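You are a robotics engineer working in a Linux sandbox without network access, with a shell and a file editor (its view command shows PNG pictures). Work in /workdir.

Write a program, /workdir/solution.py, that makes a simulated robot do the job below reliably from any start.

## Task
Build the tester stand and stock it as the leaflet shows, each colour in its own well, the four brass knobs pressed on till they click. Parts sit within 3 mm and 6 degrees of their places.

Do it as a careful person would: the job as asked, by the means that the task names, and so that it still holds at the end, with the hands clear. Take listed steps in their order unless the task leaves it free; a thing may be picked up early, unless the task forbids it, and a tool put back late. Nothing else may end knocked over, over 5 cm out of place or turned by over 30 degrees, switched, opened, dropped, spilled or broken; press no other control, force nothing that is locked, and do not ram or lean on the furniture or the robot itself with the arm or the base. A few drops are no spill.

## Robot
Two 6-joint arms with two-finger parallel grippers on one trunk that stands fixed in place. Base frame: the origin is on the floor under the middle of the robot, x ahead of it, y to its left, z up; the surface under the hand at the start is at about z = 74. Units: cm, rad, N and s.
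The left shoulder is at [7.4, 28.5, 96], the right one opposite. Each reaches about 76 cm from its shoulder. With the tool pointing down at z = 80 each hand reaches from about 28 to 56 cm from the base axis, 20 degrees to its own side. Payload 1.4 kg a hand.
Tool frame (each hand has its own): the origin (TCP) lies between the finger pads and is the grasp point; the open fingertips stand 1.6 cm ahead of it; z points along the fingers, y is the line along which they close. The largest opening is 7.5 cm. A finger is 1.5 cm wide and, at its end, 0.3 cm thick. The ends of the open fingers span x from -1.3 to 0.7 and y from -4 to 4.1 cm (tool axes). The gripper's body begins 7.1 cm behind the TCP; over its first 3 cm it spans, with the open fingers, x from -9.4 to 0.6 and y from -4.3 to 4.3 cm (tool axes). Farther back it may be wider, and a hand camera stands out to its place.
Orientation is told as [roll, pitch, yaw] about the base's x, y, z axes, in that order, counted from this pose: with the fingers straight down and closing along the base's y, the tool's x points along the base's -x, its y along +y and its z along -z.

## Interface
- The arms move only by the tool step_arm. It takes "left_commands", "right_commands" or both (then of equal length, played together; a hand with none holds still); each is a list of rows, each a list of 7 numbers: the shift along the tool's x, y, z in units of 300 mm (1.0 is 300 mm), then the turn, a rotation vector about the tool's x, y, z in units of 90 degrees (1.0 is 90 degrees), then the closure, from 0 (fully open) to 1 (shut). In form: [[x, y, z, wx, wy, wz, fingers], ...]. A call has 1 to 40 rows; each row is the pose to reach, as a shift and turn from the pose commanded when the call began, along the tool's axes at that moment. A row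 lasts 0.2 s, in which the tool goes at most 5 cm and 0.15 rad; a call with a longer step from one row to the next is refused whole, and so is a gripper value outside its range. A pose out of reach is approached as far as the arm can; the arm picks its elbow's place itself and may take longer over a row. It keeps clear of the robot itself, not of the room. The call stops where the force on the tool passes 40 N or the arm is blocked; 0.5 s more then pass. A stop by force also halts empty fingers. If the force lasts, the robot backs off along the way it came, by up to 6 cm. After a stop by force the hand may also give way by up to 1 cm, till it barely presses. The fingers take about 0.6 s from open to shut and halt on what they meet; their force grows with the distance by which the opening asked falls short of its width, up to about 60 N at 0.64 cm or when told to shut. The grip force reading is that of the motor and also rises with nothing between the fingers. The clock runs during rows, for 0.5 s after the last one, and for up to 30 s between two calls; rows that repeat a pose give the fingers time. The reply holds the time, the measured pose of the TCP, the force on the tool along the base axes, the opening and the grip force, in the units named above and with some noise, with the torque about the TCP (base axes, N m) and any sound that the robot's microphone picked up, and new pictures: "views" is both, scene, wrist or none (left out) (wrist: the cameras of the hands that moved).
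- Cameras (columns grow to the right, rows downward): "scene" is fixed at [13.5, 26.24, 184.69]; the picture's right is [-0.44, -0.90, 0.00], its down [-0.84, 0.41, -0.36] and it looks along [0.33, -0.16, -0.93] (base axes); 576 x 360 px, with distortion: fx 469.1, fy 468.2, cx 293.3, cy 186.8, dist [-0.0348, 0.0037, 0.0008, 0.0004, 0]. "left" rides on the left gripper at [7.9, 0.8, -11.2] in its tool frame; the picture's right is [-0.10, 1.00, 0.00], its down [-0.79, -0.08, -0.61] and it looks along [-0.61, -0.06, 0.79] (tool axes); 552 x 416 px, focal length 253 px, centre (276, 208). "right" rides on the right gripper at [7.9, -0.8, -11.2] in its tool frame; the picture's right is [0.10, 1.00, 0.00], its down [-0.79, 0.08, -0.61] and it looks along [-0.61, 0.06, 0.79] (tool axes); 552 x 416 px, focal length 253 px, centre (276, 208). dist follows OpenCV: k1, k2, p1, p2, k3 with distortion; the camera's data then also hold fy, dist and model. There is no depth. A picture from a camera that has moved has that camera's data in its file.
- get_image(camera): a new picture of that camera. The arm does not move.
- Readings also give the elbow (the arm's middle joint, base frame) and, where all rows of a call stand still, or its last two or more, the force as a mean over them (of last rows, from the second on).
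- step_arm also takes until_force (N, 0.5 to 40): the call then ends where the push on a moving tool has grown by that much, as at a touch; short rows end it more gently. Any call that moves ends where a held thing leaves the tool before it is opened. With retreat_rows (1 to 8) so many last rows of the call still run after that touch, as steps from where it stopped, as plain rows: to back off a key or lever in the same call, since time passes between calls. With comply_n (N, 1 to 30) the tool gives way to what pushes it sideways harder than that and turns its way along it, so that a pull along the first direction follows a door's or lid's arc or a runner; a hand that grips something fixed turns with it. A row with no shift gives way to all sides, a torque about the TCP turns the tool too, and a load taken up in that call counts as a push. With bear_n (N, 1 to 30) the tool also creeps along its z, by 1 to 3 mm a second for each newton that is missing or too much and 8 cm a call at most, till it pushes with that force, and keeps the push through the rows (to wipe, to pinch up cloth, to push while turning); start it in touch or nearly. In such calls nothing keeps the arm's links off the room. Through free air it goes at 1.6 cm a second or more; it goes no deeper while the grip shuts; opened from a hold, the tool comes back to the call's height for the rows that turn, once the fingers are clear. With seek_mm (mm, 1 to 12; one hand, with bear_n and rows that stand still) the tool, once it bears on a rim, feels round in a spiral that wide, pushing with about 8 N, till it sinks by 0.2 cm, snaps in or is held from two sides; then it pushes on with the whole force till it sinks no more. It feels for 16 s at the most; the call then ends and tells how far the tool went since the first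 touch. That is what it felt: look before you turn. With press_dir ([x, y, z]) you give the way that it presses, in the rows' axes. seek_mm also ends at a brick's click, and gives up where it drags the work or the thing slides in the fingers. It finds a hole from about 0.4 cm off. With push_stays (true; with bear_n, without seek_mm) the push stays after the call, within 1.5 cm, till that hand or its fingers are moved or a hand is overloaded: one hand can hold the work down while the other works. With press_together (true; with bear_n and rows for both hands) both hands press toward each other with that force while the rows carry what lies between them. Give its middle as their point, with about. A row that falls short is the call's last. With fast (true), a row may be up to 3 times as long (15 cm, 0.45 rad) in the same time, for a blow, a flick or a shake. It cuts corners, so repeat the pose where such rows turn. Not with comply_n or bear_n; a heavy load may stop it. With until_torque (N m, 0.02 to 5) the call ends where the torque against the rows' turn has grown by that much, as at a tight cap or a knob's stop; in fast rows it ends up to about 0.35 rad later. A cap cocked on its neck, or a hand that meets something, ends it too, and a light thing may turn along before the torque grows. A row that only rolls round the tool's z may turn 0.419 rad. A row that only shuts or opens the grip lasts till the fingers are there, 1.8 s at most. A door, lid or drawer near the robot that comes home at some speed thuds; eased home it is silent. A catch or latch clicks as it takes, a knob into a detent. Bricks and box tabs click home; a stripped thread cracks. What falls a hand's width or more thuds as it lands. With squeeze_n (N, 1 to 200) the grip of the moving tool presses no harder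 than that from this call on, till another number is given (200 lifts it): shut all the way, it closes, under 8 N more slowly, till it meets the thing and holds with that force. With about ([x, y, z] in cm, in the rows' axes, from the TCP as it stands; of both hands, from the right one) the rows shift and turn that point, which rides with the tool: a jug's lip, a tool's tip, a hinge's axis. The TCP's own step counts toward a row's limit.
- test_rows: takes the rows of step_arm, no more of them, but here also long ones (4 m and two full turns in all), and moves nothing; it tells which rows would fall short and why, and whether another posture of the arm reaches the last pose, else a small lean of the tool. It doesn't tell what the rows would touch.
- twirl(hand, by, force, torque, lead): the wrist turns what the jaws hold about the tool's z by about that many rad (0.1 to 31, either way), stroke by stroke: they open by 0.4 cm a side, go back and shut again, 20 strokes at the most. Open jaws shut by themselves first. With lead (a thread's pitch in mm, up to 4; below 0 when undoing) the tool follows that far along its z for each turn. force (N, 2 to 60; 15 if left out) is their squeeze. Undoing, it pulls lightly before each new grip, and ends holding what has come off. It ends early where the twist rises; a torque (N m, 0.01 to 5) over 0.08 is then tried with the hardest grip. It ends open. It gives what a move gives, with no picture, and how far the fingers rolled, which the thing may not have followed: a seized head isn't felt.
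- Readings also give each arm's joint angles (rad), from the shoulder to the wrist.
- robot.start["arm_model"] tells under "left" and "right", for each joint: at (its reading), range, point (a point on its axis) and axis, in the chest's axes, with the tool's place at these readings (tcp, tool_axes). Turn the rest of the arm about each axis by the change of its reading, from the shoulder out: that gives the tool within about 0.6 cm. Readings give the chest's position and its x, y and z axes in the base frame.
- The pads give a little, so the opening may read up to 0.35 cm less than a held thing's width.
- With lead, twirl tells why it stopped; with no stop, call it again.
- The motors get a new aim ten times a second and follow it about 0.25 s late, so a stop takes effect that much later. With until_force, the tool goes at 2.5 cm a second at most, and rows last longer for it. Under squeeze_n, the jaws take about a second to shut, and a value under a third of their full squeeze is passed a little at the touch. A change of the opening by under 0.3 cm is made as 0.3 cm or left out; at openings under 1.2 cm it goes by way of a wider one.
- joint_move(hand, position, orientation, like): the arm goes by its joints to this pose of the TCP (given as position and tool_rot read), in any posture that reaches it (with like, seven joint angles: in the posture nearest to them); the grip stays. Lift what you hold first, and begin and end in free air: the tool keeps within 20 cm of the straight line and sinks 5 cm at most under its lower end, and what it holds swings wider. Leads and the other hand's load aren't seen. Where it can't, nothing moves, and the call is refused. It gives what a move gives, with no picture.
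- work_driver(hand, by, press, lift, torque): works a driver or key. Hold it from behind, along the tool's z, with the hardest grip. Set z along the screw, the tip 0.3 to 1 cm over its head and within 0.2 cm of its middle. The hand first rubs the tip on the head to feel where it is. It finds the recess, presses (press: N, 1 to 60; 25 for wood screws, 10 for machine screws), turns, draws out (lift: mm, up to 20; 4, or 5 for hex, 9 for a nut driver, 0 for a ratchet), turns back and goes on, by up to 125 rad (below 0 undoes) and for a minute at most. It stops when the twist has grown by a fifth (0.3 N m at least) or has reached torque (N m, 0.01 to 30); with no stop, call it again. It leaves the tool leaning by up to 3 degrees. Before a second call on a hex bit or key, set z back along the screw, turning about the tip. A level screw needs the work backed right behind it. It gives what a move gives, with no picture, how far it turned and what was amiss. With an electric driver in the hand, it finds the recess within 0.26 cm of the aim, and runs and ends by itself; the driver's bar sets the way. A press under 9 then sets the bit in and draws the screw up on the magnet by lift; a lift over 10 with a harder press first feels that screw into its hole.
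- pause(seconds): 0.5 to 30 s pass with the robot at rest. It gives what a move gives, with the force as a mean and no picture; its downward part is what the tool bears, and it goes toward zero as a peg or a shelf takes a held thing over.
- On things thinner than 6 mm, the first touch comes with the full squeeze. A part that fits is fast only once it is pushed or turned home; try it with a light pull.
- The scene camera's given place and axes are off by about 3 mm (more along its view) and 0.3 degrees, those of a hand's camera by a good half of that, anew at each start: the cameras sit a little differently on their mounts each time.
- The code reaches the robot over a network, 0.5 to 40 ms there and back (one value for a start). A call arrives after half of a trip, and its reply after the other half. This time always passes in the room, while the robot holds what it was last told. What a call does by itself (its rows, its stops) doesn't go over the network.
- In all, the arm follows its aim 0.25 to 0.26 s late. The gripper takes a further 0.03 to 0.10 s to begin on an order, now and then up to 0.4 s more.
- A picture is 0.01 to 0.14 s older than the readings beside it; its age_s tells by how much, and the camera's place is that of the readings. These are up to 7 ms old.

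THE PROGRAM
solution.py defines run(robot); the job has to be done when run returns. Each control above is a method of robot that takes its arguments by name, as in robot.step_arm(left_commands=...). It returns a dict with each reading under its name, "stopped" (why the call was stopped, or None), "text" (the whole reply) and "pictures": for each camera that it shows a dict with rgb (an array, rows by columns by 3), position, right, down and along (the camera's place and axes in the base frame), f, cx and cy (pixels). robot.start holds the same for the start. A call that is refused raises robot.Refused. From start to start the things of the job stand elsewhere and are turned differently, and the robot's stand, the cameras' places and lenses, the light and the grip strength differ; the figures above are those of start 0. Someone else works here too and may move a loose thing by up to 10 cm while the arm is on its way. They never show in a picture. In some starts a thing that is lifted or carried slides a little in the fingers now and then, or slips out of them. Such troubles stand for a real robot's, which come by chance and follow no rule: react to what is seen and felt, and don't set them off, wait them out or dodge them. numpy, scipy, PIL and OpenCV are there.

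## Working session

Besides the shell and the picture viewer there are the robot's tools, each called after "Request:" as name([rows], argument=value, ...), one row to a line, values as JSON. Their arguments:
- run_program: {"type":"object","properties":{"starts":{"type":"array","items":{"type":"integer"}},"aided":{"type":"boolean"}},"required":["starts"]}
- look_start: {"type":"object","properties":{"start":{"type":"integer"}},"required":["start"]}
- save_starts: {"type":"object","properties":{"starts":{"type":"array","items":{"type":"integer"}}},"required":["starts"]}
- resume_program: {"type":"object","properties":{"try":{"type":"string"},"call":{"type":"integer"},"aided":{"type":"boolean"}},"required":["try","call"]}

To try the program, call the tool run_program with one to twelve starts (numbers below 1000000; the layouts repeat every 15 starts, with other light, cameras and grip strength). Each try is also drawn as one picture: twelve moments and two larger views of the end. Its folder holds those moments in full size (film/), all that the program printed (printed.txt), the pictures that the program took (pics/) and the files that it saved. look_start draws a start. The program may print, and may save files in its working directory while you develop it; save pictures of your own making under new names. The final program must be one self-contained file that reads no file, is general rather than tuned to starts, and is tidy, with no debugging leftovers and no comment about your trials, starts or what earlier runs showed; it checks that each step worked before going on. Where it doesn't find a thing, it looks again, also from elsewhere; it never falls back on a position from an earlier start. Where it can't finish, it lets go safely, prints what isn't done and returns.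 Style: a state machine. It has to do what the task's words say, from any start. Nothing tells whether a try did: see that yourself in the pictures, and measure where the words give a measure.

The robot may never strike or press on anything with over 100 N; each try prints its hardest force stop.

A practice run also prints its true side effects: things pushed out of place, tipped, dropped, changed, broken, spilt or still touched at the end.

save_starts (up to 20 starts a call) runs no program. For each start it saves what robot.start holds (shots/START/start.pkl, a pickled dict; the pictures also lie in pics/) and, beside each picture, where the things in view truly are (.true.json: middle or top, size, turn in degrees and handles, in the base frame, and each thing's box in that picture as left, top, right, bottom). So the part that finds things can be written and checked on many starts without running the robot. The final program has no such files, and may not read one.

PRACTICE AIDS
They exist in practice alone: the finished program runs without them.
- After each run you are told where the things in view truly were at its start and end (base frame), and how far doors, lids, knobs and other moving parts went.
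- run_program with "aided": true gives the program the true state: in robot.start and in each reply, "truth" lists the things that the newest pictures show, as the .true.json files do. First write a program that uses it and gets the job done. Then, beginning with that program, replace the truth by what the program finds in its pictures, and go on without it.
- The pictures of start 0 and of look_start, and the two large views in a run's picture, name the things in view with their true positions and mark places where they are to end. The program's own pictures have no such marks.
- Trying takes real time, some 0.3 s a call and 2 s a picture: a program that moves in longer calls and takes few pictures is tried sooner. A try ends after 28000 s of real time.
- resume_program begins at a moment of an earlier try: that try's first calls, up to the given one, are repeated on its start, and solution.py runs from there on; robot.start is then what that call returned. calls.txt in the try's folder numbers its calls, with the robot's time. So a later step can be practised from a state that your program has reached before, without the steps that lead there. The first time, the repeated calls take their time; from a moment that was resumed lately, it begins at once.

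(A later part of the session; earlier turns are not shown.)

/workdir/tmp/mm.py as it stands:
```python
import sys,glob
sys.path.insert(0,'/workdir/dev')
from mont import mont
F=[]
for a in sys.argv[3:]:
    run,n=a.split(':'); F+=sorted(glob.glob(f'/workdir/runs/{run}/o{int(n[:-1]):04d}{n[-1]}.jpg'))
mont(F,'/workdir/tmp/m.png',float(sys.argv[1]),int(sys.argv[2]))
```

```bash
cd /workdir && sed -n 955,1030p runs/035_start66/log.txt | cut -c1-260
```

```text
     right cost 0.2 pinch [0.  0.  2.6] pitch 25 cpu 0.2 
== c545 t1116 PICK blotter holder (3)
  c546 1125.0 r travel.follow n28 dq[ -849   557  -894   304  -593 -1312] p[ 58.43 -36.86  84.02] w2.59 F[-9.8, 1.0, -0.7] 
   pic c547 r: blotter 0.81/93/0.4 [-0.1  0.3 -0.   0.   0.  -0. ]
      true [ 14.97 -32.64   4.8 ] z[74.6, 83.0] yaw13 est [ 15.02 -32.66   4.8 ] yaw12.8
  c548 1128.6 r straight.follow n9 dq[   7  137  -15 -129  -13    0] p[ 59.95 -36.49  78.11] w2.59 F[-7.5, 0.9, 1.2] 
  c549 app 012345 left[ 1 -7 11 -7 -3 -3] [-0.4  0.8  0.9] drift[ 2 -4  4 -6  3  0]
   pic c550 r: blotter 0.79/91/0.3 [ 0.   0.1 -0.1  0.1  0.1 -0. ]
      true [ 14.97 -32.64   4.8 ] z[74.6, 83.0] yaw13 est [ 15.02 -32.65   4.8 ] yaw12.8
     miss 1.3 [-0.2  1.3 -1.4 -0.1 -0.1 -0.2] h-0.14
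  c551 1133.4 r shut.rest n6 dq[ 0 -2  1 -3 -1 -1] p[ 60.14 -36.45  77.7 ] w1.13 F[1.7, -1.7, -0.4] 
  c552 1135.5 r straight.follow n8 dq[  0 -35 -25  65  -1   0] p[ 59.95 -36.42  79.89] w1.13 F[-0.1, -0.6, -3.1] 
   pic c553 r: blotter 0.70/23/0.2 [-0.2 -0.  -0.  -0.   0.1  0. ]; !blotter 0.70/23/0.2 [-0.1 -0.1 -0.1 -0.   0.1  0. ]; !blotter 0.65/23/0.2 [-0.3 -0.1 -0.1 -0.1  0.6  0. ]
      true [ 14.77 -32.75   7.  ] z[76.7, 85.2] yaw12 est [ 14.83 -32.69   6.95] yaw12.6
== c553 t1136 CARRY blotter holder (3)
  c554 1141.4 l travel.follow n21 dq[ 544 -395 -304 1016 -513 -696] p[ 29.    29.7  100.84] w7.49 F[0.4, -0.9, -3.0] 
  c555 1152.3 r travel.follow n33 dq[ 838 -559  824 -269  417  977] p[38.27 -5.33 83.52] w1.13 F[-0.3, 0.3, 2.4] 
  c556 1157.0 l travel.follow n19 dq[ -493   217   480 -1058   466   605] p[34.76 10.93 87.99] w7.49 F[0.3, 1.1, 3.2] 
   pic c557 l: base 0.70/1393/1.1 [-1.6  0.1 -1.1  0.  -0.  -0.2]
   pic c557 r: base 0.82/1047/0.8 [ 0.4 -1.  -0.3 -0.2  0.1 -0.1]; blotter 0.82/22/0.7 [-0.3  0.  -0.   0.1  0.2 -0. ]; !blotter 0.77/22/0.4 [-0.2  0.1 -0.1  0.1  0.2 -0. ]; !blotter 0.78/23/0.5 [-0.7  0.1 -0.1  0.1  1.2 -0. ]
      true [-7.56 -2.23 10.6 ] z[80.3, 88.8] yaw0 est [-7.55 -2.22 10.55] yaw0.4
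  c558 1160.5 r straight.follow n6 dq[-10  92  -1 -94   0 -13] p[39.06 -4.92 80.37] w1.13 F[-3.0, -2.3, 1.2] 
== c558 t1160 ALIGN blotter holder (3)
  c559 app 0345 left[-5  2 -2  5 -2 -1] [ 0.6 -1.8 -0.5] drift[ 2 -4  4 -5  3  0]
   pic c560 l: base 0.68/1180/0.5 [ 0.3 -0.2  0.1  0.  -0.1  0. ]
   pic c560 r: base 0.79/838/1.4 [-1.   1.  -0.2  0.2  0.1  0.1]; blotter 0.67/24/0.2 [-0.1 -0.1  0.1 -0.1  0.   0. ]; !blotter 0.79/24/0.3 [-0.1 -0.2  0.1 -0.   0.1  0. ]; !blotter 0.75/24/0.3 [-0.2 -0.1  0.1 -0.2  0.3  0. ]
      true [-6.27 -1.81  7.6 ] z[77.3, 85.8] yaw-1 est [-6.23 -1.8   7.55] yaw-0.1
     miss 1.7 [-1.1  0.5  0.   0.2  0.   0.1] h0.95
  c561 app 045 left[1 0 0 0 4 6] [0.1 0.1 0.2] drift[ 3 -4  4 -5  4  2]
   pic c562 l: base 0.70/1183/0.4 [-0.1 -0.2 -0.1  0.  -0.   0. ]
   pic c562 r: base 0.80/824/0.7 [-0.3  0.  -0.3 -0.  -0.   0.1]; blotter 0.78/23/0.1 [-0.  -0.   0.1 -0.   0.  -0. ]; !blotter 0.65/23/0.4 [-0.1  0.2  0.   0.   0.  -0. ]; !blotter 0.78/23/0.1 [-0.2 -0.   0.1 -0.1  0.3  0. ]
      true [-6.37 -1.71  7.5 ] z[77.3, 85.8] yaw0 est [-6.32 -1.74  7.54] yaw1.0
     miss 0.6 [-0.  -0.1  0.   0.2 -0.2 -1. ] h0.94
== c562 t1167 INSERT blotter holder (3)
  c563 1168.5 r sink.follow n2 dq[ 1 25  0  1  1  1] p[39.14 -5.07 79.52] w1.13 F[-1.0, -1.5, 2.3] 
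  c564 1169.4 r sink.bear n2 dq[0 0 0 0 0 0] p[39.14 -5.08 79.52] w1.13 F[1.3, 0.8, 2.5] 
  c565 1174.0 r wiggle n20 dq[  4   8  11  16 -16   1] p[38.19 -5.39 78.82] w1.13 F[-3.3, -2.8, 2.2] 
  c566 1174.9 r sink.bear n2 dq[-1  2  2 -6  1  1] p[38.19 -5.4  78.7 ] w1.13 F[-3.8, -3.2, 8.6] 
  c567 1175.8 r sink.bear n2 dq[-1  1  0 -1  0 -1] p[38.19 -5.38 78.66] w1.13 F[-5.5, -2.4, 10.4] 
  c568 1180.3 r wiggle n20 dq[ 1  0 -1  1  1 -3] p[38.17 -5.37 78.66] w1.13 F[-6.1, -4.9, 7.7] 
  c569 1184.9 r wiggle n20 dq[ 0  1 -2  2  0 -1] p[38.18 -5.36 78.66] w1.13 F[-4.8, -2.1, 6.3] 
  c570 1189.4 r wiggle n20 dq[ 0 -1  1 -2  0 -2] p[38.17 -5.37 78.65] w1.13 F[-4.7, -2.5, 6.3] 
  c571 1194.0 r wiggle n20 dq[ 1  1 -2  2  2  1] p[38.17 -5.35 78.66] w1.13 F[-3.6, -1.3, 7.0] 
  c572 1198.5 r wiggle n20 dq[ 0  0  0  0 -1 -1] p[38.16 -5.33 78.66] w1.13 F[-3.4, -2.0, 5.8] 
     sunk 0.84 of 1.2
  c573 1199.2 r insert.rest n1 dq[ 4 -1 -1  2  0  1] p[38.13 -5.29 78.68] w1.13 F[0.1, 1.0, 1.3] 
   pic c574 l: base 0.68/1131/1.6 [ 1.5  1.1 -0.3  0.1 -0.1  0.2]
   pic c574 r: base 0.79/667/0.9 [ 0.6 -0.5  0.2  0.  -0.1 -0.2]
      true [-8.56 -2.35  5.6 ] z[75.6, 83.6] yaw-1 est [-7.61 -2.16  5.78] yaw2.0
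     error blotter holder [-11.7  -2.4   3.8  -1.1   2.2   2. ] [1.26 3.19]
== c574 t1200 RECOVER blotter holder (3) TROUBLE the blotter holder didn't go in
  c575 1201.3 r recover.rest n1 dq[ 1 -1  0  0  0 -1] p[38.05 -5.22 78.68] w1.13 F[0.3, 0.1, 1.3] 
  c576 1203.5 r straight.follow n8 dq[ -1 -42 -22  70  -2  -1] p[37.94 -5.34 80.5 ] w1.13 F[-1.0, -0.6, -3.8] 
   pic c577 r: !blotter 0.55/29/1.6 [-0.9 -0.  -2.1  0.5 -1.8 -0. ]; !blotter 0.58/48/1.6 [-0.9 -0.2 -5.9 -0.9  0.   0. ]; !blotter 0.48/27/1.5 [-0.8  0.1 -1.9  0.7 -2.3 -0. ]
      true [-8.76 -2.45  7.4 ] z[77.4, 85.4] yaw-1 est [-7.77 -2.28  7.59] yaw2.0
== c577 t1204 CARRY blotter holder (3)
  c578 1207.0 r travel.follow n6 dq[  4 -76   2  31  32  36] p[38.3  -5.3  83.27] w1.13 F[2.6, 2.6, -2.4] 
  c579 1209.1 l travel.follow n6 dq[ 77  50   8 -35 109 126] p[35.37 11.44 86.91] w7.49 F[-3.1, 0.1, 1.4] 
   pic c580 l: base 0.68/1315/1.0 [-0.7 -0.  -0.9  0.   0.  -0.1]
   pic c580 r: base 0.82/1039/0.4 [-0.2  0.  -0.3 -0.   0.1  0.1]; !blotter 0.53/17/2.5 [ 4.3  0.6  2.5  0.6 -3.6  0. ]; !blotter 0.38/16/1.2 [ 1.6 -0.   4.2  0.3 -1.7  0. ]; !blotter 0.60/15/2.2 [ 4.7  0.7  2.7  0.7 -5.   0. ]
      true [-8.36 -2.35 10.2 ] z[80.3, 88.1] yaw-3 est [-7.44 -2.23 10.4 ] yaw-0.2
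== c580 t1210 RECOVER blotter holder (3) TROUBLE the blotter holder isn't to be seen
  c581 1211.3 r recover.rest n1 dq[-2  0  2 -2  0  0] p[38.27 -5.31 83.25] w1.13 F[1.3, 1.4, -0.6] 
  c582 1212.7 r straight.follow n4 dq[-1 -4 -2 14  0 -1] p[38.13 -5.46 83.37] w1.13 F[0.4, -0.6, -3.2] 
   pic c583 l: !base 0.67/1327/0.2
   pic c583 r: !blotter 0.50/16/2.3 [ 3.2  0.4  2.7  0.2 -1.6  0. ]; !blotter 0.53/17/1.5 [ 2.5  0.   3.8  0.5 -3.1  0. ]; !blotter 0.50/16/2.2 [ 3.8  0.4  2.8  0.1 -2.7  0. ]
      true [-8.56 -2.45 10.3 ] z[80.3, 88.2] yaw-3 est [-7.61 -2.38 10.5 ] yaw-0.2
== c583 t1213 RECOVER blotter holder (3) TROUBLE the blotter holder isn't to be seen
  c584 1214.8 r recover.rest n1 dq[-1  1  0  0  1  1] p[38.15 -5.45 83.4 ] w1.13 F[0.5, 1.6, 0.2] 
  c585 1216.1 r straight.follow n4 dq[-2 -8 -2 15 -2 -3] p[37.99 -5.59 83.65] w1.13 F[0.1, 0.3, -3.6] 
   pic c586 r: !blotter 0.44/16/2.2 [ 3.2  0.6  2.7  0.4 -2.1 -0. ]; !blotter 0.50/16/0.8 [ 0.4  0.   4.5  0.1 -0.2 -0. ]; !blotter 0.53/17/2.0 [ 3.7  0.7  2.7  0.7 -3.3  0. ]
      true [-8.76 -2.65 10.5 ] z[80.6, 88.5] yaw-3 est [-7.74 -2.5  10.77] yaw-0.2
== c586 t1217 RECOVER blotter holder (3) TROUBLE the blotter holder isn't to be seen
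  c587 1218.5 r recover.rest n1 dq[0 0 1 0 0 0] p[37.99 -5.56 83.67] w1.13 F[0.8, 2.3, 0.0] 
  c588 1219.8 r straight.follow n4 dq[ 2 -6 -1 13  3  1] p[37.83 -5.7  83.85] w1.13 F[0.6, -0.1, -3.8] 
   pic c589 r: !blotter 0.50/16/2.3 [ 3.3  0.6  2.9  0.4 -2.  -0. ]; !blotter 0.44/16/0.9 [ 0.9  0.1  4.5  0.2 -1.  -0. ]; !blotter 0.53/17/2.2 [ 4.2  0.8  2.9  0.8 -4.4 -0. ]
```

```bash
cd /workdir && python3 tmp/mm.py 1 2 035_start66:562r 035_start66:562l 035_start66:574r 035_start66:574l 035_start66:580r 035_start66:580l && cat src/55_scene.py
```

```text
# ---------------------------------------------------------------- the things on the table

INKS = {"green": (0.25, 0.43, 0.25), "orange": (0.7, 0.42, 0.25), "blue": (0.19, 0.27, 0.52),
        "pink": (0.72, 0.46, 0.55), "purple": (0.29, 0.2, 0.4), "red": (0.52, 0.19, 0.19)}
LEANING = spreads((0.05, 0.15, 0.1), (0.5, 3.5, 0.3))


def sliding(pose, distance, degrees):
    """The spread of a thing that slides and turns on the table."""
    to_own = adjoint(frame(pose[:3, :3].T))
    return to_own @ spreads((distance, distance, 0), (0, 0, degrees)) @ to_own.T


def on_table(pose):
    return flat(*pose[:2, 3], yaw_of(pose))


class Seat:
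    """A place on a carrier (None for the table), and how deep a thing goes into it."""

    way_in = np.zeros(3)

    def __init__(self, carrier, place, depth=0.0):
        self.carrier, self.place, self.depth = carrier, place, depth

    @property
    def pose(self):
        return self.place if self.carrier is None else self.carrier.pose @ self.place

    @property
    def guides(self):
        """The things that have to be seen to know where the seat is."""
        return [self.carrier] if self.carrier else []


class ShelfSeat(Seat):
    """A pair of pins, wherever the panels stand in their slots. The shelf comes in from the front, clear of the step behind."""

    way_in = np.array([-1.3, 0, 0])

    def __init__(self, base, panels, pin, hole_x):
        self.carrier, self.panels, self.pin, self.hole_x, self.depth = base, panels, pin, hole_x, PIN

    @property
    def place(self):
        right, left = (apply(panel.place, (self.pin[0], 0, self.pin[1])) for panel in self.panels)
        across = left - right
        return frame(rot_z(np.arctan2(-across[0], across[1])), (left + right) / 2) @ shift(-self.hole_x)

    @property
    def guides(self):
        return self.panels


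class Scene:
    def __init__(self, belief):
        self.belief, self.things = belief, []
        self.base = self.add("base", BASE, BASE_GRIP)
        self.rack = self.add("rack", RACK, RACK_GRIP)
        self.panels = [self.add("side panel", PANEL, PANEL_GRIP, Seat(self.rack, shift(0, y, 0.6), 1.4)) for y in POCKET_YS]
        self.board = self.add("name board", BOARD, BOARD_GRIP, Seat(self.rack, shift(-1.5, 4.2, 0.4), 1.6))
        self.upper = self.add("slotted shelf", SLOTTED_SHELF, SLOTTED_GRIP)
        self.lower = self.add("plain shelf", PLAIN_SHELF, PLAIN_GRIP)
        self.tray = self.add("tray", TRAY)
        self.knobs = [self.add("knob", KNOB, KNOB_GRIP, Seat(self.tray, shift(-2.2, y, TRAY_TOP), 0.6)) for y in TRAY_YS]
        self.holders = [self.add("blotter holder", HOLDER, HOLDER_GRIP, Seat(self.tray, shift(2.2, y, 0.6), PEG)) for y in TRAY_YS]
        self.easel = self.add("easel", EASEL)
        self.leaflet = self.add("leaflet", LEAFLET).put(self.easel, shift(z=0.55) @ frame(rot_y(rad(30))), spreads(0, 0))
        self.testers = {colour: self.add(f"{colour} tester", tester_bottle(colour), TESTER_GRIP) for colour in INKS}
        self.jar = self.add("jar", JAR, JAR_GRIP)
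        self.structure = [*self.panels, self.lower, self.upper]

    def add(self, name, shape, grip=None, seat=None):
        thing = Thing(self.belief, name, shape, grip)
        self.things.append(thing)
        if seat:
            thing.put(seat.carrier, seat.place, SEATED).seat = seat
        return thing

    def group(self, first, without=()):
        """A thing and all that rests on it."""
        return [first] + [t for part in self.things if part.carrier is first and part not in without for t in self.group(part, without)]

    def known(self, without=()):
        return [t for t in self.things if t.known and t not in without]

    def roots(self):
        return [t for t in self.things if t.carrier is None]

    def missing(self):
        return [t for t in self.roots() if not t.known]

    def room_around(self, thing, poses):
        """The gap between the thing, were it at each of the poses, and all that doesn't rest on it."""
        low, high = thing.shape.low, thing.shape.high
        xs, ys = (np.linspace(a, b, int((b - a) / 2) + 3) for a, b in zip(low[:2], high[:2]))
        points = apply(poses, lattice(xs, ys, np.arange(0, high[2], 1.5) + 0.7))
        return clearance(points, np.zeros(points.shape[1]), self.known(without=self.group(thing)))

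    def free_spots(self, thing, side, posture=np.eye(4)):
        """Poses for a thing on one side of the table, with room all round."""
        turns = range(-180, 180, 30) if thing.grip.round else (-30, -15, 0, 15, 30)
        poses = flat(*grid(range(30, 58, 3), MIRROR[side] * np.arange(5, 45, 3), rad(turns))) @ posture
        return poses[self.room_around(thing, poses) > 2.9]

    def sightings(self, picture, thing):
        """Places where the picture may show the thing, each with its slack. One that has been seen before may have fallen over."""
        def all_over(step, yaws):
            return flat(*grid(np.arange(21, 68 if small else 80, step), np.arange(-62, 58, step), rad(yaws)))

        small = thing.shape.high[:2].max() < 3
        searches = [(all_over(0.5, 0), 0.3, 3) if small else (all_over(1, range(-48, 49, 6)), 0.6, 3)]
        if thing.may_fall and thing.last_seen is not None:
            searches.append((all_over(1, range(0, 360, 15)) @ thing.shape.lying, 0.5, 6))
        return [(place, sliding(place, cm, degrees))
                for places, cm, degrees in searches for place in likely_places(picture, self.group(thing), places)]

    def find(self, picture, thing):
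        """Searches the picture for a thing anywhere on the table; True if it is there."""
        before = thing.place
        thing.put(None, flat(0, 0), spreads(0, 0))
        best, best_merit = None, 0
        for place, slack in self.sightings(picture, thing):
            thing.place = place
            if self.room_around(thing, place[None])[0] < -0.65:
                continue
            fit = Fit(picture, self.group(thing), self.known(), slack).run()
            unmistakable = fit.count > 200 and fit.share > 0.93
            tint = max(fit.tint() or 0, 0.4 * unmistakable)
            if thing.fallen:  # Its colours show less truly, so its edges have to be the plainer.
                tint = 0.45 * (tint > 0.18 and fit.share > 0.74 and fit.count > 75)
            merit = (fit.share + tint - thing.shape.crisp - 0.45) * fit.count
            if fit.count > 0.2 * len(fit.edges) + 30 and fit.share > thing.shape.crisp and tint > 0.35 and merit > best_merit:
                best, best_merit = (place, fit), merit
        if best is None:
            thing.place = before
            if thing.known:
                thing.loosen(sliding(before, 0.5, 2))
            return False
        thing.place = best[0]
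        best[1].accept(sliding(thing.place, 4, 15))
        thing.seat, thing.last_seen = None, thing.pose
        return True

    def slacks(self, thing):
        """How far the thing may have gone unnoticed: as a rule, and after each kind of mishap."""
        if thing.carrier is None:
            return sliding(thing.pose, 0.02, 0.08), sliding(thing.pose, 0.6, 3)
        if isinstance(thing.carrier, Thing):
            return spreads(0.005, 0.02), LEANING if thing is self.board else spreads(0.05, 1.0) if thing.settled else spreads(0.25, 2.5)
        return thing.slip(0.02, 0.2), spreads((0.04, 0.04, 0.6), 0.5), thing.slip(0.08, 5)

    def observe(self, picture, group, needed):
        """Fits a group to the picture: True if it is there, False if it plainly isn't, None if that can't be told."""
        crisp = group[0].shape.crisp
        usual, *mishaps = (Fit(picture, group, self.known(), slack) for slack in self.slacks(group[0]))
        if usual.count < (min(20, len(group[0].shape.edges) / 4) if needed else 40):
            return None
        best = usual.run()
        doubt = 0.85 if isinstance(group[0].carrier, Limb) else crisp - (0.07 if needed else 0.2)
        if usual.surprise > 4.5 or usual.share < doubt:
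            mishap = max((fit.run() for fit in mishaps), key=lambda fit: fit.share - 0.02 * fit.surprise)
            if usual.surprise > 4.5 or mishap.share > max(usual.share + 0.12 + 3 / max(usual.count, 1), crisp - 0.07):
                best = mishap
        if best.surprise < 4.5 and best.share > crisp - (0.18 if needed and best is usual and not group[0].may_fall else 0.07):
            best.accept()
            return True
        return False if best.share < crisp - 0.25 or (best.tint() or 1) < 0.15 else None

    def study(self, picture, needed=()):
        """Corrects the camera and all things in sight, the needed ones each by itself. Returns the verdict on each."""
        roots = [t for t in self.roots() if t.known]
        parts = [t for t in needed if t.carrier is not None]
        verdicts = {}
        for thing in roots + parts:
            verdicts[thing] = self.observe(picture, self.group(thing, parts), thing in needed)
            if verdicts[thing] is False and thing.carrier is None:
                verdicts[thing] = self.find(picture, thing)
        return verdicts

    def read_plan(self, picture):
        """The testers in the order of the leaflet's plan, or None unless its colours are plain to see."""
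        fit = Fit(picture, [self.leaflet], self.known(), spreads(0.1, 0.3)).run()
        dots = np.array([*PLAN_DOTS, BLANK_PAPER])
        pixels = picture.pixels(apply(fit.relative, dots[:, None] + lattice(0, (-0.08, 0, 0.08), (-0.08, 0, 0.08))))
        if not picture.shows(pixels).all() or not fit.unhidden(dots, fit.solids).all():
            return None
        colours = picture.colour[picture.index(pixels)].mean(1)
        misses = norm(chroma(colours[:-1] / colours[-1])[:, None] - chroma(np.array(list(INKS.values()))), axis=2)
        rows, order = linear_sum_assignment(misses ** 2)
        return [self.testers[list(INKS)[i]] for i in order] if misses[rows, order].max() < 0.13 else None
```

View /workdir/tmp/m.png

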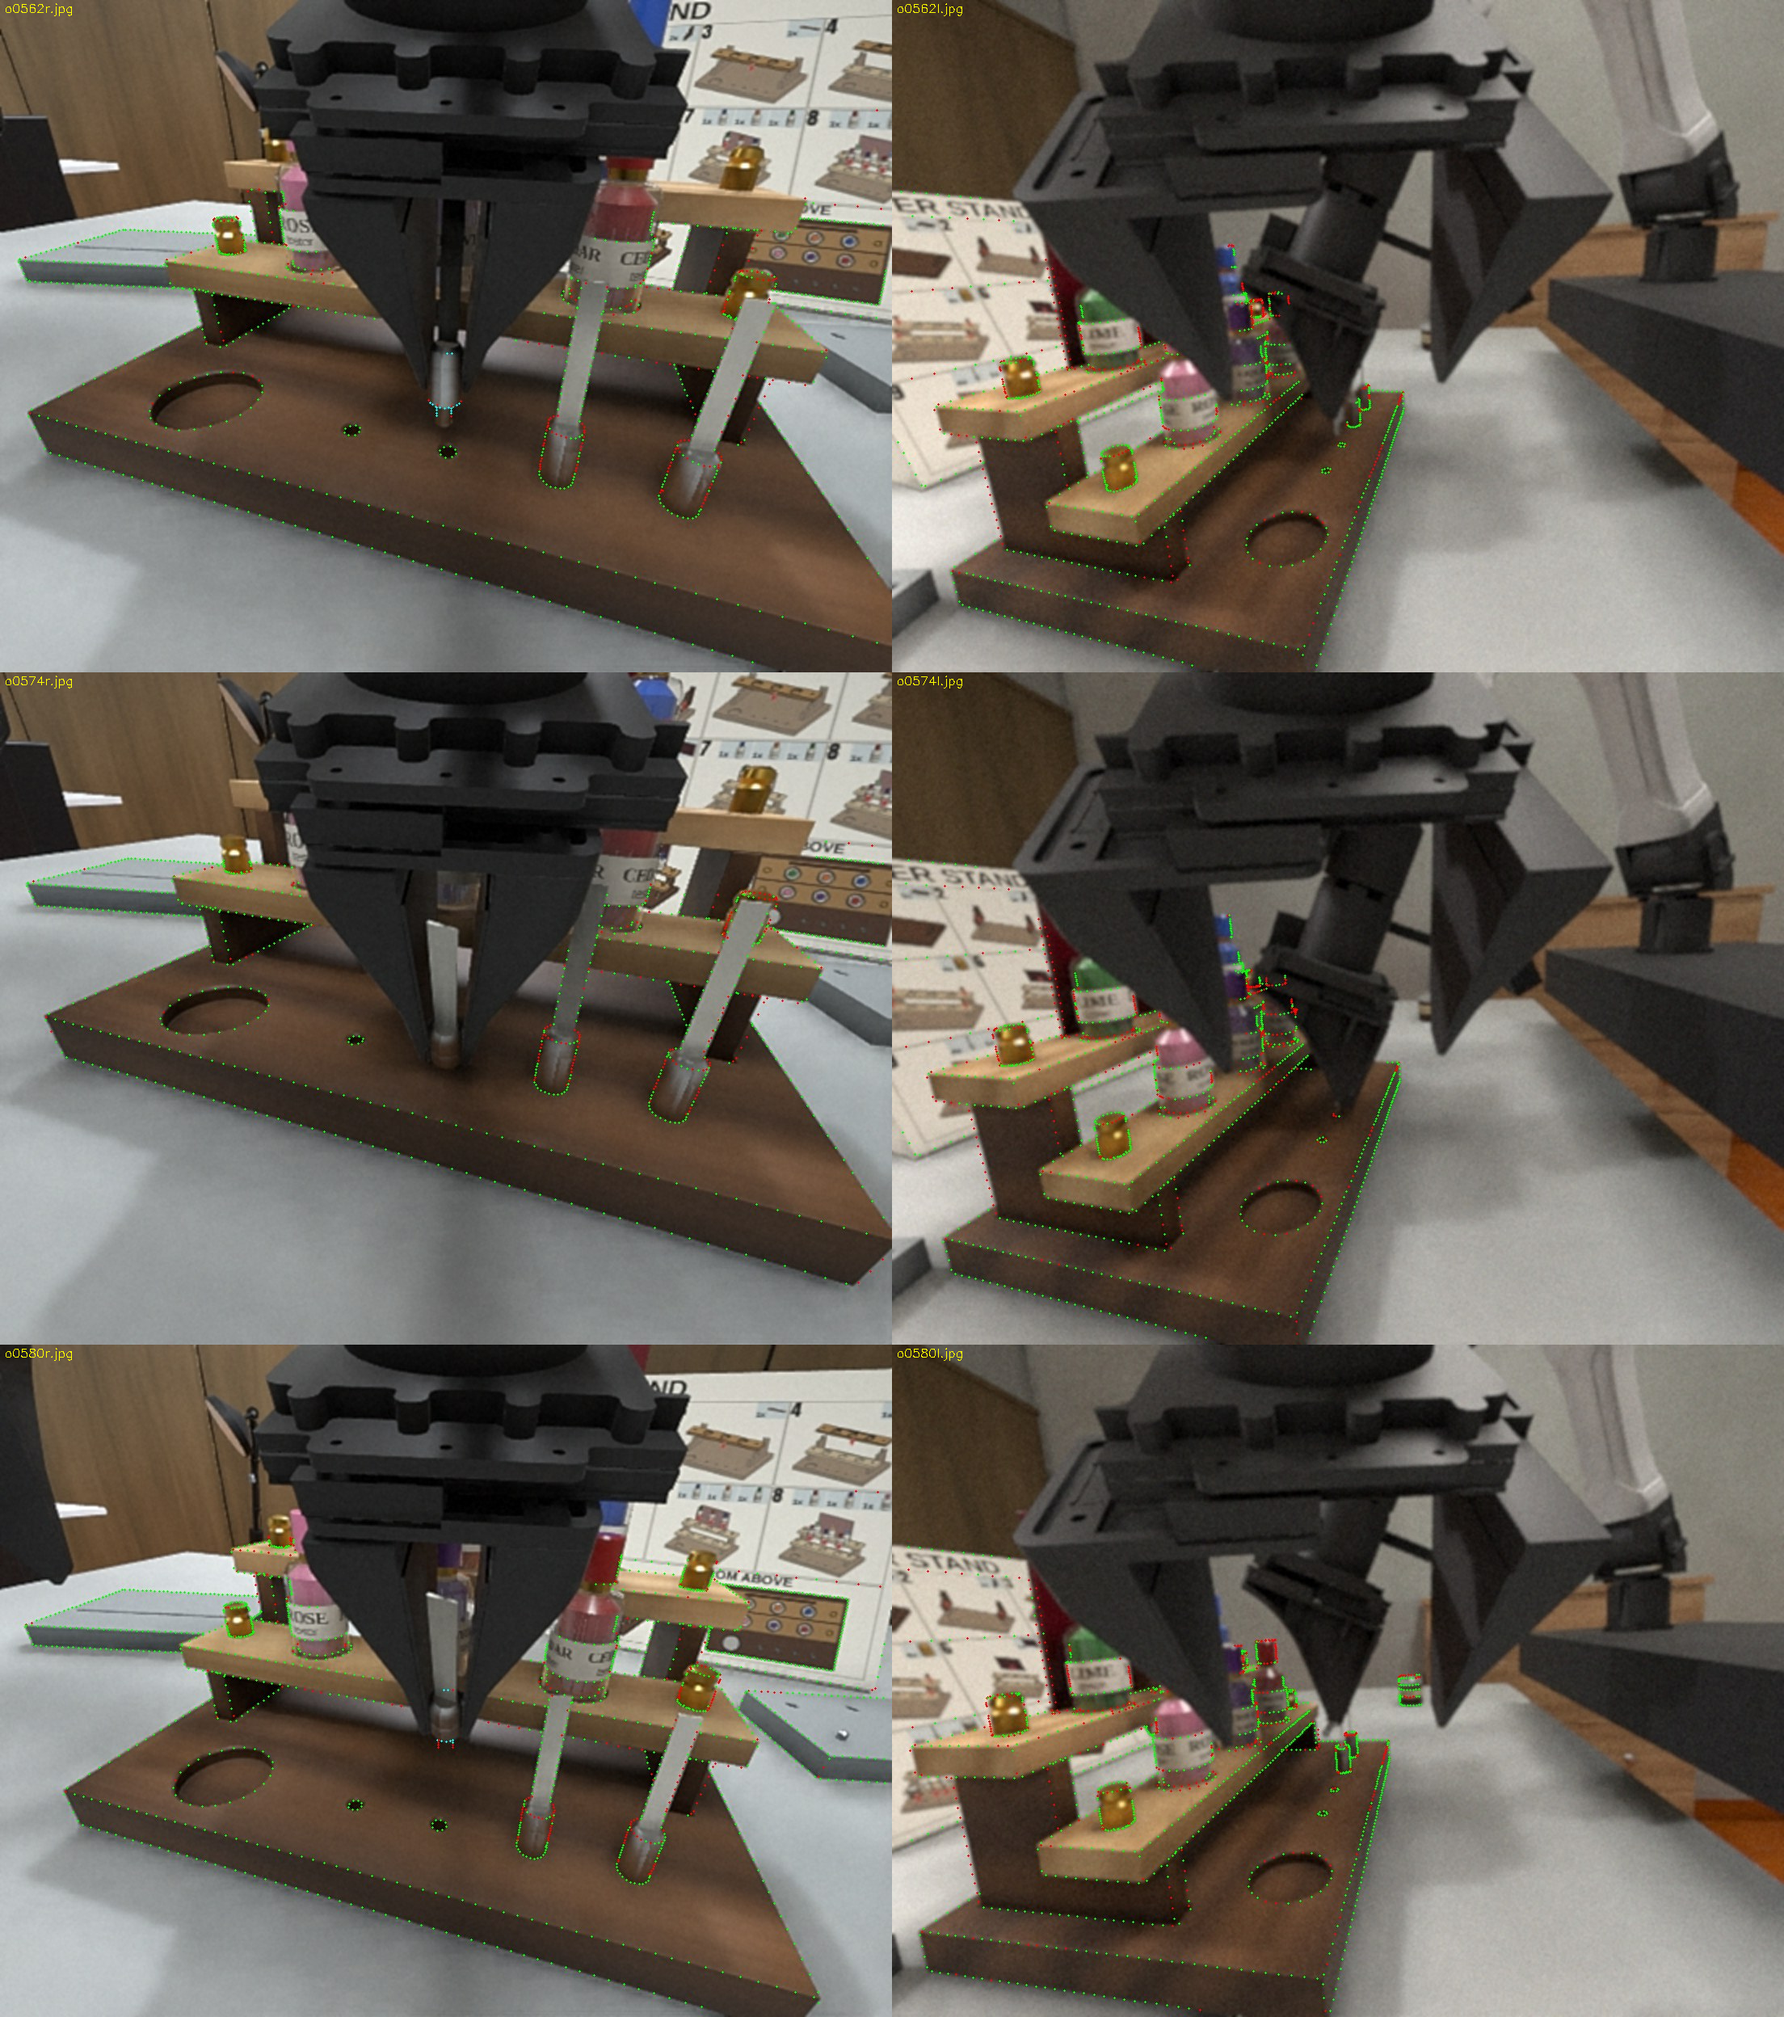

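```bash
cd /workdir && cat src/50_plan.py
```

```text
# ---------------------------------------------------------------- room for the hand

PINCH = np.array([0.0, 0.0, 0.7])
LINK_RADIUS = 4.2


def finger_spheres():
    """Along the ridges of a finger whose inner face is y = 0: rows of centre and radius."""
    z = np.array([1.35, 1.0, 0.6, 0.2, -0.3, -0.9, -1.6, -2.3, -3.0, -3.8, -4.6, -5.4, -6.2])
    radius = np.interp(-z, (-1.35, 1.6, 6.2), (0.15, 0.25, 0.4))
    thick = np.interp(-z, (-1.35, 1.6, 5.2), (0.3, 0.7, 2.4))
    far = np.interp(-z, (-1.5, 1.6, 3.8, 6.2), (-0.7, -3.1, -5.0, -9.2))
    ridges = [(0.65 - radius, thick - radius), (far + radius, radius), ((0.65 + far) / 2, thick - radius)]
    heel = np.c_[far + radius, thick - radius, z, radius][z <= -3]
    return np.vstack([np.c_[x, y, z, radius] for x, y in ridges] + [heel])


FINGER_SPHERES = finger_spheres()
BODY_SPHERES = np.vstack([np.c_[lattice(np.linspace(-8.5, -0.3, 4), np.linspace(-3.5, 3.5, 4), -8.1), np.ones(16)],
                          [(-4.4, 0, -12, 4.4), (-4.4, 0, -16.6, 4.2), (8.9, 0, -12.3, 2.6), (5.2, 0, -13, 1.5), (2, 0, -13, 1.5)]])


def hand_spheres(width):
    finger = FINGER_SPHERES + (0, width / 2, 0, 0)
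    return np.vstack([finger, finger * (1, -1, 1, 1), BODY_SPHERES])


def link_spheres(side, q):
    """Centres along the forearm and the wrist's link."""
    points = linkage(side, q)[1]
    share = np.array([0.0, 0.25, 0.5, 0.75, 1.0])[:, None]
    return points[..., 2:3, :] * (1 - share) + points[..., 3:4, :] * share


def clearance(centres, radii, things, cap=3.0):
    """For each row of spheres, the least gap to the things, up to cap."""
    gaps = np.full(centres.shape[:2], float(cap))
    low, high = (centres - radii[:, None]).min((0, 1)) - cap, (centres + radii[:, None]).max((0, 1)) + cap
    for thing in things:
        shape, pose = thing.shape, thing.pose
        middle, size = apply(pose, shape.middle), norm(shape.high - shape.low) / 2
        if (middle + size < low).any() or (middle - size > high).any():
            continue
        own = apply(inv(pose), centres)
        near = np.maximum(shape.low - own, own - shape.high).max(-1) - radii < gaps
        if near.any():
            gaps[near] = np.minimum(gaps[near], shape.distance(own[near]) - np.broadcast_to(radii, near.shape)[near])
    return gaps.min(1)


def sweep(arm, start, end):
    """Roughly how far the hand goes between two sets of joints."""
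    ends = apply(arm.pose_at(np.array([start, end])), [(0, 0, 0), (9, 0, -12), (-9, 0, -7)])
    return max(norm(ends[1] - ends[0], axis=1).max(), 22 * np.abs(end - start).max())


def route(arm, goal, things):
    """Stops on a way to the goal that soon gains room from the things at both ends and keeps it in between."""
    def samples(start, end):
        return np.linspace(start, end, int(sweep(arm, start, end) / 1.5) + 2)

    def gaps_along(path):
        return arm.clearance(path, things, other_at=arm.other.q)

    def side_steps(q, asides):
        """The joints themselves and places to step back to from there, each with what that adds to the way."""
        pose = arm.pose_at(q)
        back = (SHOULDER[arm.side] - pose[:3, 3]) * (1, 1, 0)
        moves = lattice((0, 3, 7, 12, 18), (0, 4, 9, 16), asides)[1:] @ [UP, back / norm(back), np.cross(UP, back) / norm(back)]
        stops = [stop for stop in arm.joints_for(frame(p=moves) @ pose) if joint_room(stop) > 0]
        return [([], 0)] + [([stop], sweep(arm, q, stop) + 3) for stop in stops if gaps_along(samples(q, stop)).min() > narrowest]

    def shortfall(path):
        tips, gaps = arm.pose_at(path)[:, :3, 3], gaps_along(path)
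        wanted = np.minimum(first + 0.25 * norm(tips - tips[0], axis=1), last + 0.25 * norm(tips - tips[-1], axis=1))
        return (np.minimum(wanted, 2.8) - gaps).max() if gaps.min() > narrowest else np.inf

    def ways(asides):
        """The direct way, and then those by side steps, the shortest first."""
        yield [arm.q, goal]
        found = [([arm.q, *a, *b, goal], out + sweep(arm, [arm.q, *a][-1], [*b, goal][0]) + back)
                 for (a, out), (b, back) in product(side_steps(arm.q, asides), side_steps(goal, asides))]
        yield from [stops for stops, _ in sorted(found, key=lambda way: way[1])[::len(asides)][:150]]

    first, last = gaps_along(np.array([arm.q, goal])) - 0.1
    best, least, narrowest = None, np.inf, min(first, last, 0.7) - 0.1
    for asides in ((0,), (0, 5, -5)):
        for stops in ways(asides):
            short = shortfall(np.vstack([samples(a, b) for a, b in zip(stops, stops[1:])]))
            if short < least - 0.1:
                best, least = stops, short
            if least < 0.1:
                break
        if least < 1.5:
            return best
    raise NoWay(f"no clear way for the {arm.side} arm")


def viewpoint(arm, points, yaw, slope, distance, things, other_at=()):
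    """Joints from which the camera sees the points, as nearly as may be from the given bearing, slope and distance.

    They keep clear of the other arm, also at the joints that it is yet to take.
    """
    middle = points.mean(0)
    turn, tilt, scale = grid(np.arange(-60, 61, 12), (-20, -10, 0, 10, 20), (0.85, 1, 1.2, 1.45))
    poses = tool_pose(np.zeros(3), yaw + rad(turn), rad(66 - slope - tilt))
    in_tool = apply(arm.camera.place, np.outer(scale * distance, (0, -0.24, 0.97)))
    poses[:, :3, 3] = middle - (poses[:, :3, :3] @ in_tool[:, :, None])[..., 0]
    q = arm.joints_for(poses)
    costs = (turn / 25) ** 2 + (tilt / 15) ** 2 + (np.log(scale) / 0.2) ** 2 + 0.5 * q[:, 4] ** 2
    usable = np.flatnonzero(joint_room(q) > 0.1)
    others = [arm.other.q, *other_at]
    theirs, sizes = arm.other.spheres(others[-1], arm.other.width, False)
    best, least = None, np.inf
    for i in usable[np.argsort(costs[usable])]:
        if costs[i] > least:
            break
        if min(arm.gap_to_other(q[i:i + 1], joints)[0] for joints in others) < 2.0 or arm.clearance(q[i:i + 1], things, cap=4)[0] < 3.5:
            continue
        eye = (poses[i] @ arm.camera.place)[:3, 3]
        rays = np.linspace(points, eye, 16)[1:]
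        hidden = (norm(rays[:, :, None] - theirs[sizes > 0.9], axis=-1) < sizes[sizes > 0.9] + 0.5).any((0, 2))
        for thing in things:
            hidden |= thing.shape.hides(apply(inv(thing.pose), points), apply(inv(thing.pose), eye))
        if costs[i] + 8 * hidden.mean() < least:
            best, least = q[i], costs[i] + 8 * hidden.mean()
    return best


def way_out(T):
    """The direction in which an open hand leaves a grasp: between straight up and back along the fingers."""
    way = UP - T[..., :3, 2]
    return way / norm(way, axis=-1, keepdims=True)


def backed(T, distance):
    return frame(p=distance * way_out(T)) @ T


class Grip:
    """The ways to hold one kind of thing: pinch points and tool angles in the thing's axes.

    size is its width between the pads, and stand_off how far the open hand backs away to be clear of it.
    stands tells whether it stays upright on the bare table. If it topples when dropped, fallen is the grip for it then.
    low tells that it lies below its neighbours, which then must neither hide it nor stand between the fingers.
    """

    FALLEN_PITCHES = (-68, -60, -55, -50, -45, 50, 55, 60, 65, 75, 90, 100, 110, 120)

    def __init__(self, shape, points, yaws, pitches, size, opening, squeeze,
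                 weight=0, stand_off=4.5, balance=None, round_thing=False, stands=True, topples=False, low=False):
        self.size, self.opening, self.squeeze, self.weight, self.stand_off = size, opening, squeeze, weight, stand_off
        self.round, self.stands, self.low, self.fallen = round_thing, stands, low, None
        if topples:
            self.fallen = Grip(shape, np.add(points, 0.2 * UP), yaws, self.FALLEN_PITCHES, size, opening, squeeze, round_thing=True, low=True)
        self.spins = frame(rot_z(rad(np.arange(-180, 180, 7.5) if round_thing else np.zeros(1))))
        index, yaw, pitch = grid(range(len(points)), yaws, pitches)
        at = np.array(points, float)[index.astype(int)]
        poses = tool_pose(at, rad(yaw), rad(pitch)) @ frame(p=-PINCH)
        lever = 0 if balance is None else norm(at[:, :2] - balance, axis=1)
        costs = ((pitch - 15) / 40) ** 2 + (lever / 3.5) ** 2
        free = [(shape.distance(centres) - BODY_SPHERES[:, 3]).min() > 1 for centres in apply(poses, BODY_SPHERES[:, :3])]
        self.poses, self.costs = poses[free], costs[free]


def awkwardness(arm, poses, lift, grip, things=None):
    """A cost for working at each tool pose: seeing between the fingers, rising by lift and backing away with the fingers open."""
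    stages = [shift(z=lift) @ poses, backed(poses, grip.stand_off)]
    if things is not None:
        stages += [shift(z=0.4) @ poses, backed(poses, 2.0)]
    joints = [arm.joints_for(T) for T in stages]
    room = np.min([joint_room(q) for q in joints], 0)
    _, _, elbow, _, bend, roll = np.moveaxis(joints[0], -1, 0)
    costs = 3 * np.maximum(1 - room / 0.3, 0) ** 2 + 10 * np.maximum(1.1 - elbow, 0) ** 2 + 0.5 * bend ** 2 + 0.1 * roll ** 2
    for hold in arm.shunned:
        costs += 4 * (norm(apply(poses, WRIST_IN_TOOL) - apply(hold, WRIST_IN_TOOL), axis=-1) < 2.5)
    costs[room < 0.03] = np.inf
    usable = np.isfinite(costs)
    if things is not None and usable.any():
        hands = [(q, grip.opening) for q in joints] + [(joints[2], grip.size)] * grip.low
        gap = np.min([arm.clearance(q[usable], things, width, load=False, cap=1.2) for q, width in hands], 0)
        sight = apply(poses[usable], np.linspace(arm.camera.place[:3, 3], PINCH, 18)[1:-3])
        costs[usable] += np.where(gap > 0.05, 6 * np.maximum(1 - gap / 0.8, 0) ** 2, np.inf)
        costs[usable] += (20 if grip.low else 2) * np.clip(1 - clearance(sight, np.zeros(14), things, cap=0.7) / 0.7, 0, 1)
    return costs


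class Grasp:
    """An arm's best way to hold a thing at several sites, each the thing's pose, how far it is lifted and what is around."""

    def __init__(self, arm, thing, sites):
        grip = thing.grip.fallen if thing.fallen else thing.grip
        total, spins = grip.costs.copy(), []
        for pose, lift, things in sites:
            live = np.isfinite(total)
            costs = np.full((len(total), len(grip.spins)), np.inf)
            costs[live] = awkwardness(arm, (pose @ grip.spins)[None] @ grip.poses[live, None], lift, grip, things)
            total += costs.min(1)
            spins.append(costs.argmin(1))
        best = total.argmin()
        self.arm, self.thing, self.cost = arm, thing, total[best]
        self.holds = [grip.spins[spin[best]] @ grip.poses[best] for spin in spins]


def best_grasp(arms, thing, sites):
    return min((Grasp(arm, thing, sites) for arm in arms), key=lambda grasp: grasp.cost)


PANEL_GRIP = Grip(PANEL, [*lattice((1.2, 2.2, 3.4), 0, (6.5, 7.6)), *lattice((-4, -2.5, -1), 0, 3.2)], 0, range(5, 75, 5),
                  size=1.2, opening=2.6, squeeze=45, weight=0.6, stand_off=5.5, balance=(0.9, 0))
PLAIN_GRIP = Grip(PLAIN_SHELF, lattice(0, (-2, 0, 2, 4), 1.3), (-90, 90), range(-35, 50, 5),
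                  size=5.0, opening=6.8, squeeze=50, weight=1.2, balance=(0, 0))
SLOTTED_GRIP = Grip(SLOTTED_SHELF, lattice(0, (-2, 0, 2, 4), 1.3), (-90, 90), range(-35, 50, 5),
                    size=5.6, opening=7.4, squeeze=50, weight=1.3, balance=(0, 0))
BOARD_GRIP = Grip(BOARD, lattice(0, (0, 2, 3.5, 5, 6.3), (10.5, 9)), -90, range(10, 90, 5),
                  size=0.4, opening=3.6, squeeze=60, weight=0.5, stand_off=5.5, balance=(0, 0), stands=False)
KNOB_GRIP = Grip(KNOB, [(0, 0, 1.3)], 0, range(10, 60, 5), size=1.36, opening=3.0, squeeze=45, weight=0.1, round_thing=True)
HOLDER_GRIP = Grip(HOLDER, [(0, 0, 2.6)], range(-60, 61, 10), range(10, 60, 5),
                   size=1.2, opening=2.6, squeeze=25, weight=0.1, stand_off=6.5, stands=False)
TESTER_GRIP = Grip(tester_bottle("red"), [(0, 0, 7.3)], 0, range(10, 65, 5),
                   size=1.7, opening=3.8, squeeze=30, weight=0.5, round_thing=True, topples=True)
JAR_GRIP = Grip(JAR, [(0, 0, 3.4)], 0, range(10, 60, 5), size=4.15, opening=6.2, squeeze=30, weight=0.7, round_thing=True, topples=True)
BASE_GRIP = Grip(BASE, [(FRONT_ROW_X, 13.05, BASE_TOP + 0.4)], 0, range(5, 55, 5), size=3.95, opening=5.4, squeeze=60)
RACK_GRIP = Grip(RACK, lattice((-4.6, -3.4, -2.0), np.mean(POCKET_YS) - 0.12, RACK_TOP + 0.1), 0, range(10, 58, 3),
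                 size=4.1, opening=4.85, squeeze=60)
```

```bash
cd /workdir && cat src/35_belief.py; grep -n "HOLDER\|PEG" src/32_parts.py
```

```text
# ---------------------------------------------------------------- what is known, and how well

SEATED = spreads((0.05, 0.05, 0.03), (0.3, 0.3, 0.4))


class Belief:
    """One Kalman filter over the errors in the poses of arms, cameras and things.

    Each member has a slot in the error vector, tells how its pose (a twist in its own axes)
    depends on that vector, and takes corrections.
    """

    def __init__(self):
        self.members, self.covariance = [], np.zeros((0, 0))

    def join(self, member, covariance):
        self.members.append(member)
        self.covariance = block_diag(self.covariance, covariance)
        return slice(len(self.covariance) - len(covariance), len(self.covariance))

    def spread(self, H):
        return H @ self.covariance @ H.T

    def learn(self, H, prior, x, posterior):
        """Takes in that H times the errors, once spread as prior, has been narrowed to x and posterior."""
        gain = np.linalg.solve(prior, H @ self.covariance).T
        self.covariance -= gain @ (prior - posterior) @ gain.T
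        self.covariance = (self.covariance + self.covariance.T) / 2
        for member in self.members:
            member.correct(gain[member.slot] @ x)

    def measure(self, H, x, deviation):
        self.learn(H, self.spread(H) + deviation ** 2 * np.eye(len(x)), x, 0)

    def loosen(self, slot, covariance, kept=1.0):
        self.covariance[slot] *= kept
        self.covariance[:, slot] *= kept
        self.covariance[slot, slot] += covariance

    def redefine(self, slot, H):
        F = np.eye(len(self.covariance))
        F[slot] = H
        self.covariance = F @ self.covariance @ F.T


class Thing:
    """Something whose place is kept relative to what carries it: another thing, an arm, or the table (None)."""

    def __init__(self, belief, name, shape=None, grip=None):
        self.belief, self.name, self.shape, self.grip = belief, name, shape, grip
        self.place = self.carrier = self.seat = self.last_seen = None
        self.shoved, self.settled, self.way_home = False, False, np.eye(4)
        self.slot = belief.join(self, spreads(0, 0))

    @property
    def root(self):
        return self.carrier.root if isinstance(self.carrier, Thing) else self

    @property
    def known(self):
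        return self.root.place is not None

    @property
    def pose(self):
        return self.place if self.carrier is None else self.carrier.pose @ self.place

    @property
    def home(self):
        """Where it would be if the robot had not shoved it."""
        return self.pose @ self.way_home

    @property
    def may_fall(self):
        return self.carrier is None and bool(self.grip and self.grip.fallen)

    @property
    def fallen(self):
        return self.carrier is None and on_its_side(self.place)

    def sensitivity(self):
        if self.carrier is None:
            H = np.zeros((6, len(self.belief.covariance)))
        else:
            H = adjoint(inv(self.place)) @ self.carrier.sensitivity()
        H[:, self.slot] += np.eye(6)
        return H

    def sensitivity_from(self, other):
        """The same for the pose as seen from another member."""
        return self.sensitivity() - adjoint(inv(self.pose) @ other.pose) @ other.sensitivity()

    def correct(self, change):
        if self.place is not None:
            self.place = self.place @ twist(change)

    def loosen(self, covariance):
        self.belief.loosen(self.slot, covariance)

    def put(self, carrier, place, covariance):
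        self.carrier, self.place = carrier, place
        self.belief.loosen(self.slot, covariance, kept=0.0)
        return self

    def shoved_from(self, home):
        self.shoved, self.way_home = True, inv(self.pose) @ home

    def forget(self):
        self.seat, self.settled, self.last_seen = None, False, self.pose if self.known else self.last_seen
        self.put(None, None, spreads(0, 0))

    def settle(self, seat):
        """Takes in that the thing is there to stay in a seat, whose place is known better than a picture tells."""
        self.put(seat.carrier, seat.place, SEATED)
        self.seat, self.settled = seat, True

    def hand_over(self, carrier):
        self.belief.redefine(self.slot, self.sensitivity_from(carrier))
        self.carrier, self.place = carrier, inv(carrier.pose) @ self.pose

    def slip(self, cm, degrees):
        """The spread of a held thing that slides between the pads."""
        to_own = adjoint(inv(self.place) @ frame(p=PINCH))
        return to_own @ spreads((cm, 0.1 * cm, cm), (degrees / 8, degrees, degrees / 8)) @ to_own.T

    def pinched_by(self, arm, hold):
        """Hands the thing to an arm whose fingers have centred it and squared it up; hold is the tool's pose as meant."""
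        self.hand_over(arm)
        to_own = adjoint(inv(self.place) @ frame(p=PINCH))
        self.loosen(to_own @ spreads((0.06, 0.3, 0.06), (2, 0.6, 2)) @ to_own.T)
        if self.grip.round:
            points = [(0, 0, apply(hold, PINCH)[2] + z) for z in (-1, 1)]
        else:
            points = apply(hold, PINCH + np.array([(-1, 0, -1), (1, 0, -1), (0, 0, 1)]))
        across = self.place[1, :3]
        H = np.c_[np.tile(across, (len(points), 1)), np.cross(points, across)] @ self.sensitivity_from(arm)
        self.belief.measure(H, -apply(self.place, points)[:, 1], 0.015)


class Limb:
    """An arm's true pose from its readings.

    Each joint is off by a constant and the whole arm by a small motion, which about cancel for a hand over the middle of the table.
    Each joint also lags by its gear's play, and the tool is off by a twist that changes as the arm moves.
    """

    OFFSETS = np.array([0.012, 0.012, 0.03, 0.06, 0.035, 0.06])
    PLAY = np.array([2.8, 1.2, 0.4, 0.6, 1.7, 1.1]) / 1000
    MOUNT, FLEX, JITTER = spreads(0.3, (0.2, 0.7, 0)), spreads(0.12, 0.28), spreads(0.03, 0.08)

    def __init__(self, belief, side):
        self.belief, self.side, self.q, self.width = belief, side, None, None
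        self.offsets, self.mount, self.flex, self.lag = np.zeros((4, 6))
        self.middle, self.via = np.array([40, MIRROR[side] * 29, 94]), []
        causes = block_diag(np.diag(self.OFFSETS), np.sqrt(self.MOUNT))
        causes[6:9, :6] = -jacobian(side, inverse(side, tool_pose(self.middle)), self.middle)[:3] * self.OFFSETS
        self.slot = belief.join(self, block_diag(causes @ causes.T, self.FLEX))
        self.camera = Thing(belief, "camera").put(self, nominal_mount(side), spreads(0.15, 0.22))

    @property
    def stand(self):
        return frame(p=self.middle) @ twist(self.mount) @ frame(p=-self.middle)

    def pose_at(self, q):
        return self.stand @ forward(self.side, q + self.offsets + self.lag) @ twist(self.flex)

    def joints_for(self, pose):
        return inverse(self.side, inv(self.stand) @ pose @ inv(twist(self.flex))) - self.offsets - self.lag

    def jacobian(self, q, point):
        return jacobian(self.side, q + self.offsets, apply(inv(self.stand), point))

    @property
    def pose(self):
        return self.pose_at(self.q)

    def sensitivity(self):
        pose, H = self.pose, np.zeros((6, len(self.belief.covariance)))
        joints = block_diag(pose[:3, :3].T, pose[:3, :3].T) @ self.jacobian(self.q, pose[:3, 3])
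        H[:, self.slot] = np.hstack([joints, adjoint(inv(pose) @ frame(p=self.middle)), np.eye(6)])
        return H

    def correct(self, change):
        self.offsets, self.mount, self.flex = np.array([self.offsets, self.mount, self.flex]) + change.reshape(3, 6)

    def read(self, reply):
        angles = Rotation.from_euler("xyz", reply[f"{self.side}_tool_rot"])
        q = inverse(self.side, frame(angles.as_matrix() @ TOOL_DOWN, reply[f"{self.side}_position"]))
        before = q if self.q is None else self.q
        for step in np.diff([before, *self.via, q], axis=0):
            self.lag = np.clip(self.lag - step * (np.abs(step) > self.PLAY / 3), -self.PLAY, self.PLAY)
        moved = norm(q - before)
        kept = np.exp(-moved / 0.9)
        noise = (1 - kept ** 2) * self.FLEX + min(0.1 + moved / 0.01, 1) * self.JITTER
        self.belief.loosen(slice(self.slot.stop - 6, self.slot.stop), noise, kept)
        self.q, self.flex, self.via, self.width = q, kept * self.flex, [], reply[f"{self.side}_width"]
38:FRONT_ROW_X, JAR_Y, HOLDER_YS = -6.6, 9.0, (-10.0, -6.0, -2.0, 2.0)
43:PANEL_DEPTH, BOARD_DEPTH, WELL_DEPTH, JAR_DEPTH, PEG = 1.6, 1.1, 0.9, 0.8, 1.2
49:             + wells(FRONT_ROW_X, HOLDER_YS, BASE_TOP, 0.31, 8), [slab(9.8, 15.0, BASE_TOP)],
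65:HOLDER = Shape([ring(0, 0, PEG, 0.6, 24), ring(0, 0, 3.4, 0.6, 24)] + [line((0, y, 3.8), (0, y, 8.4), 0.3) for y in (-0.36, 0.36)],
66:               [(-0.07, -0.35, 3.4, 0.07, 0.35, 8.4)], [(0, 0, 0.6, PEG, 3.4), (0, 0, 0.28, 0, PEG)],
67:               [(0, 0, 0.6, PEG + 0.1, 3.3), (0, 0, 0.27, 0.3, PEG - 0.1)], spots={"grey": lattice(0, 0, (1.8, 2.8))})
```

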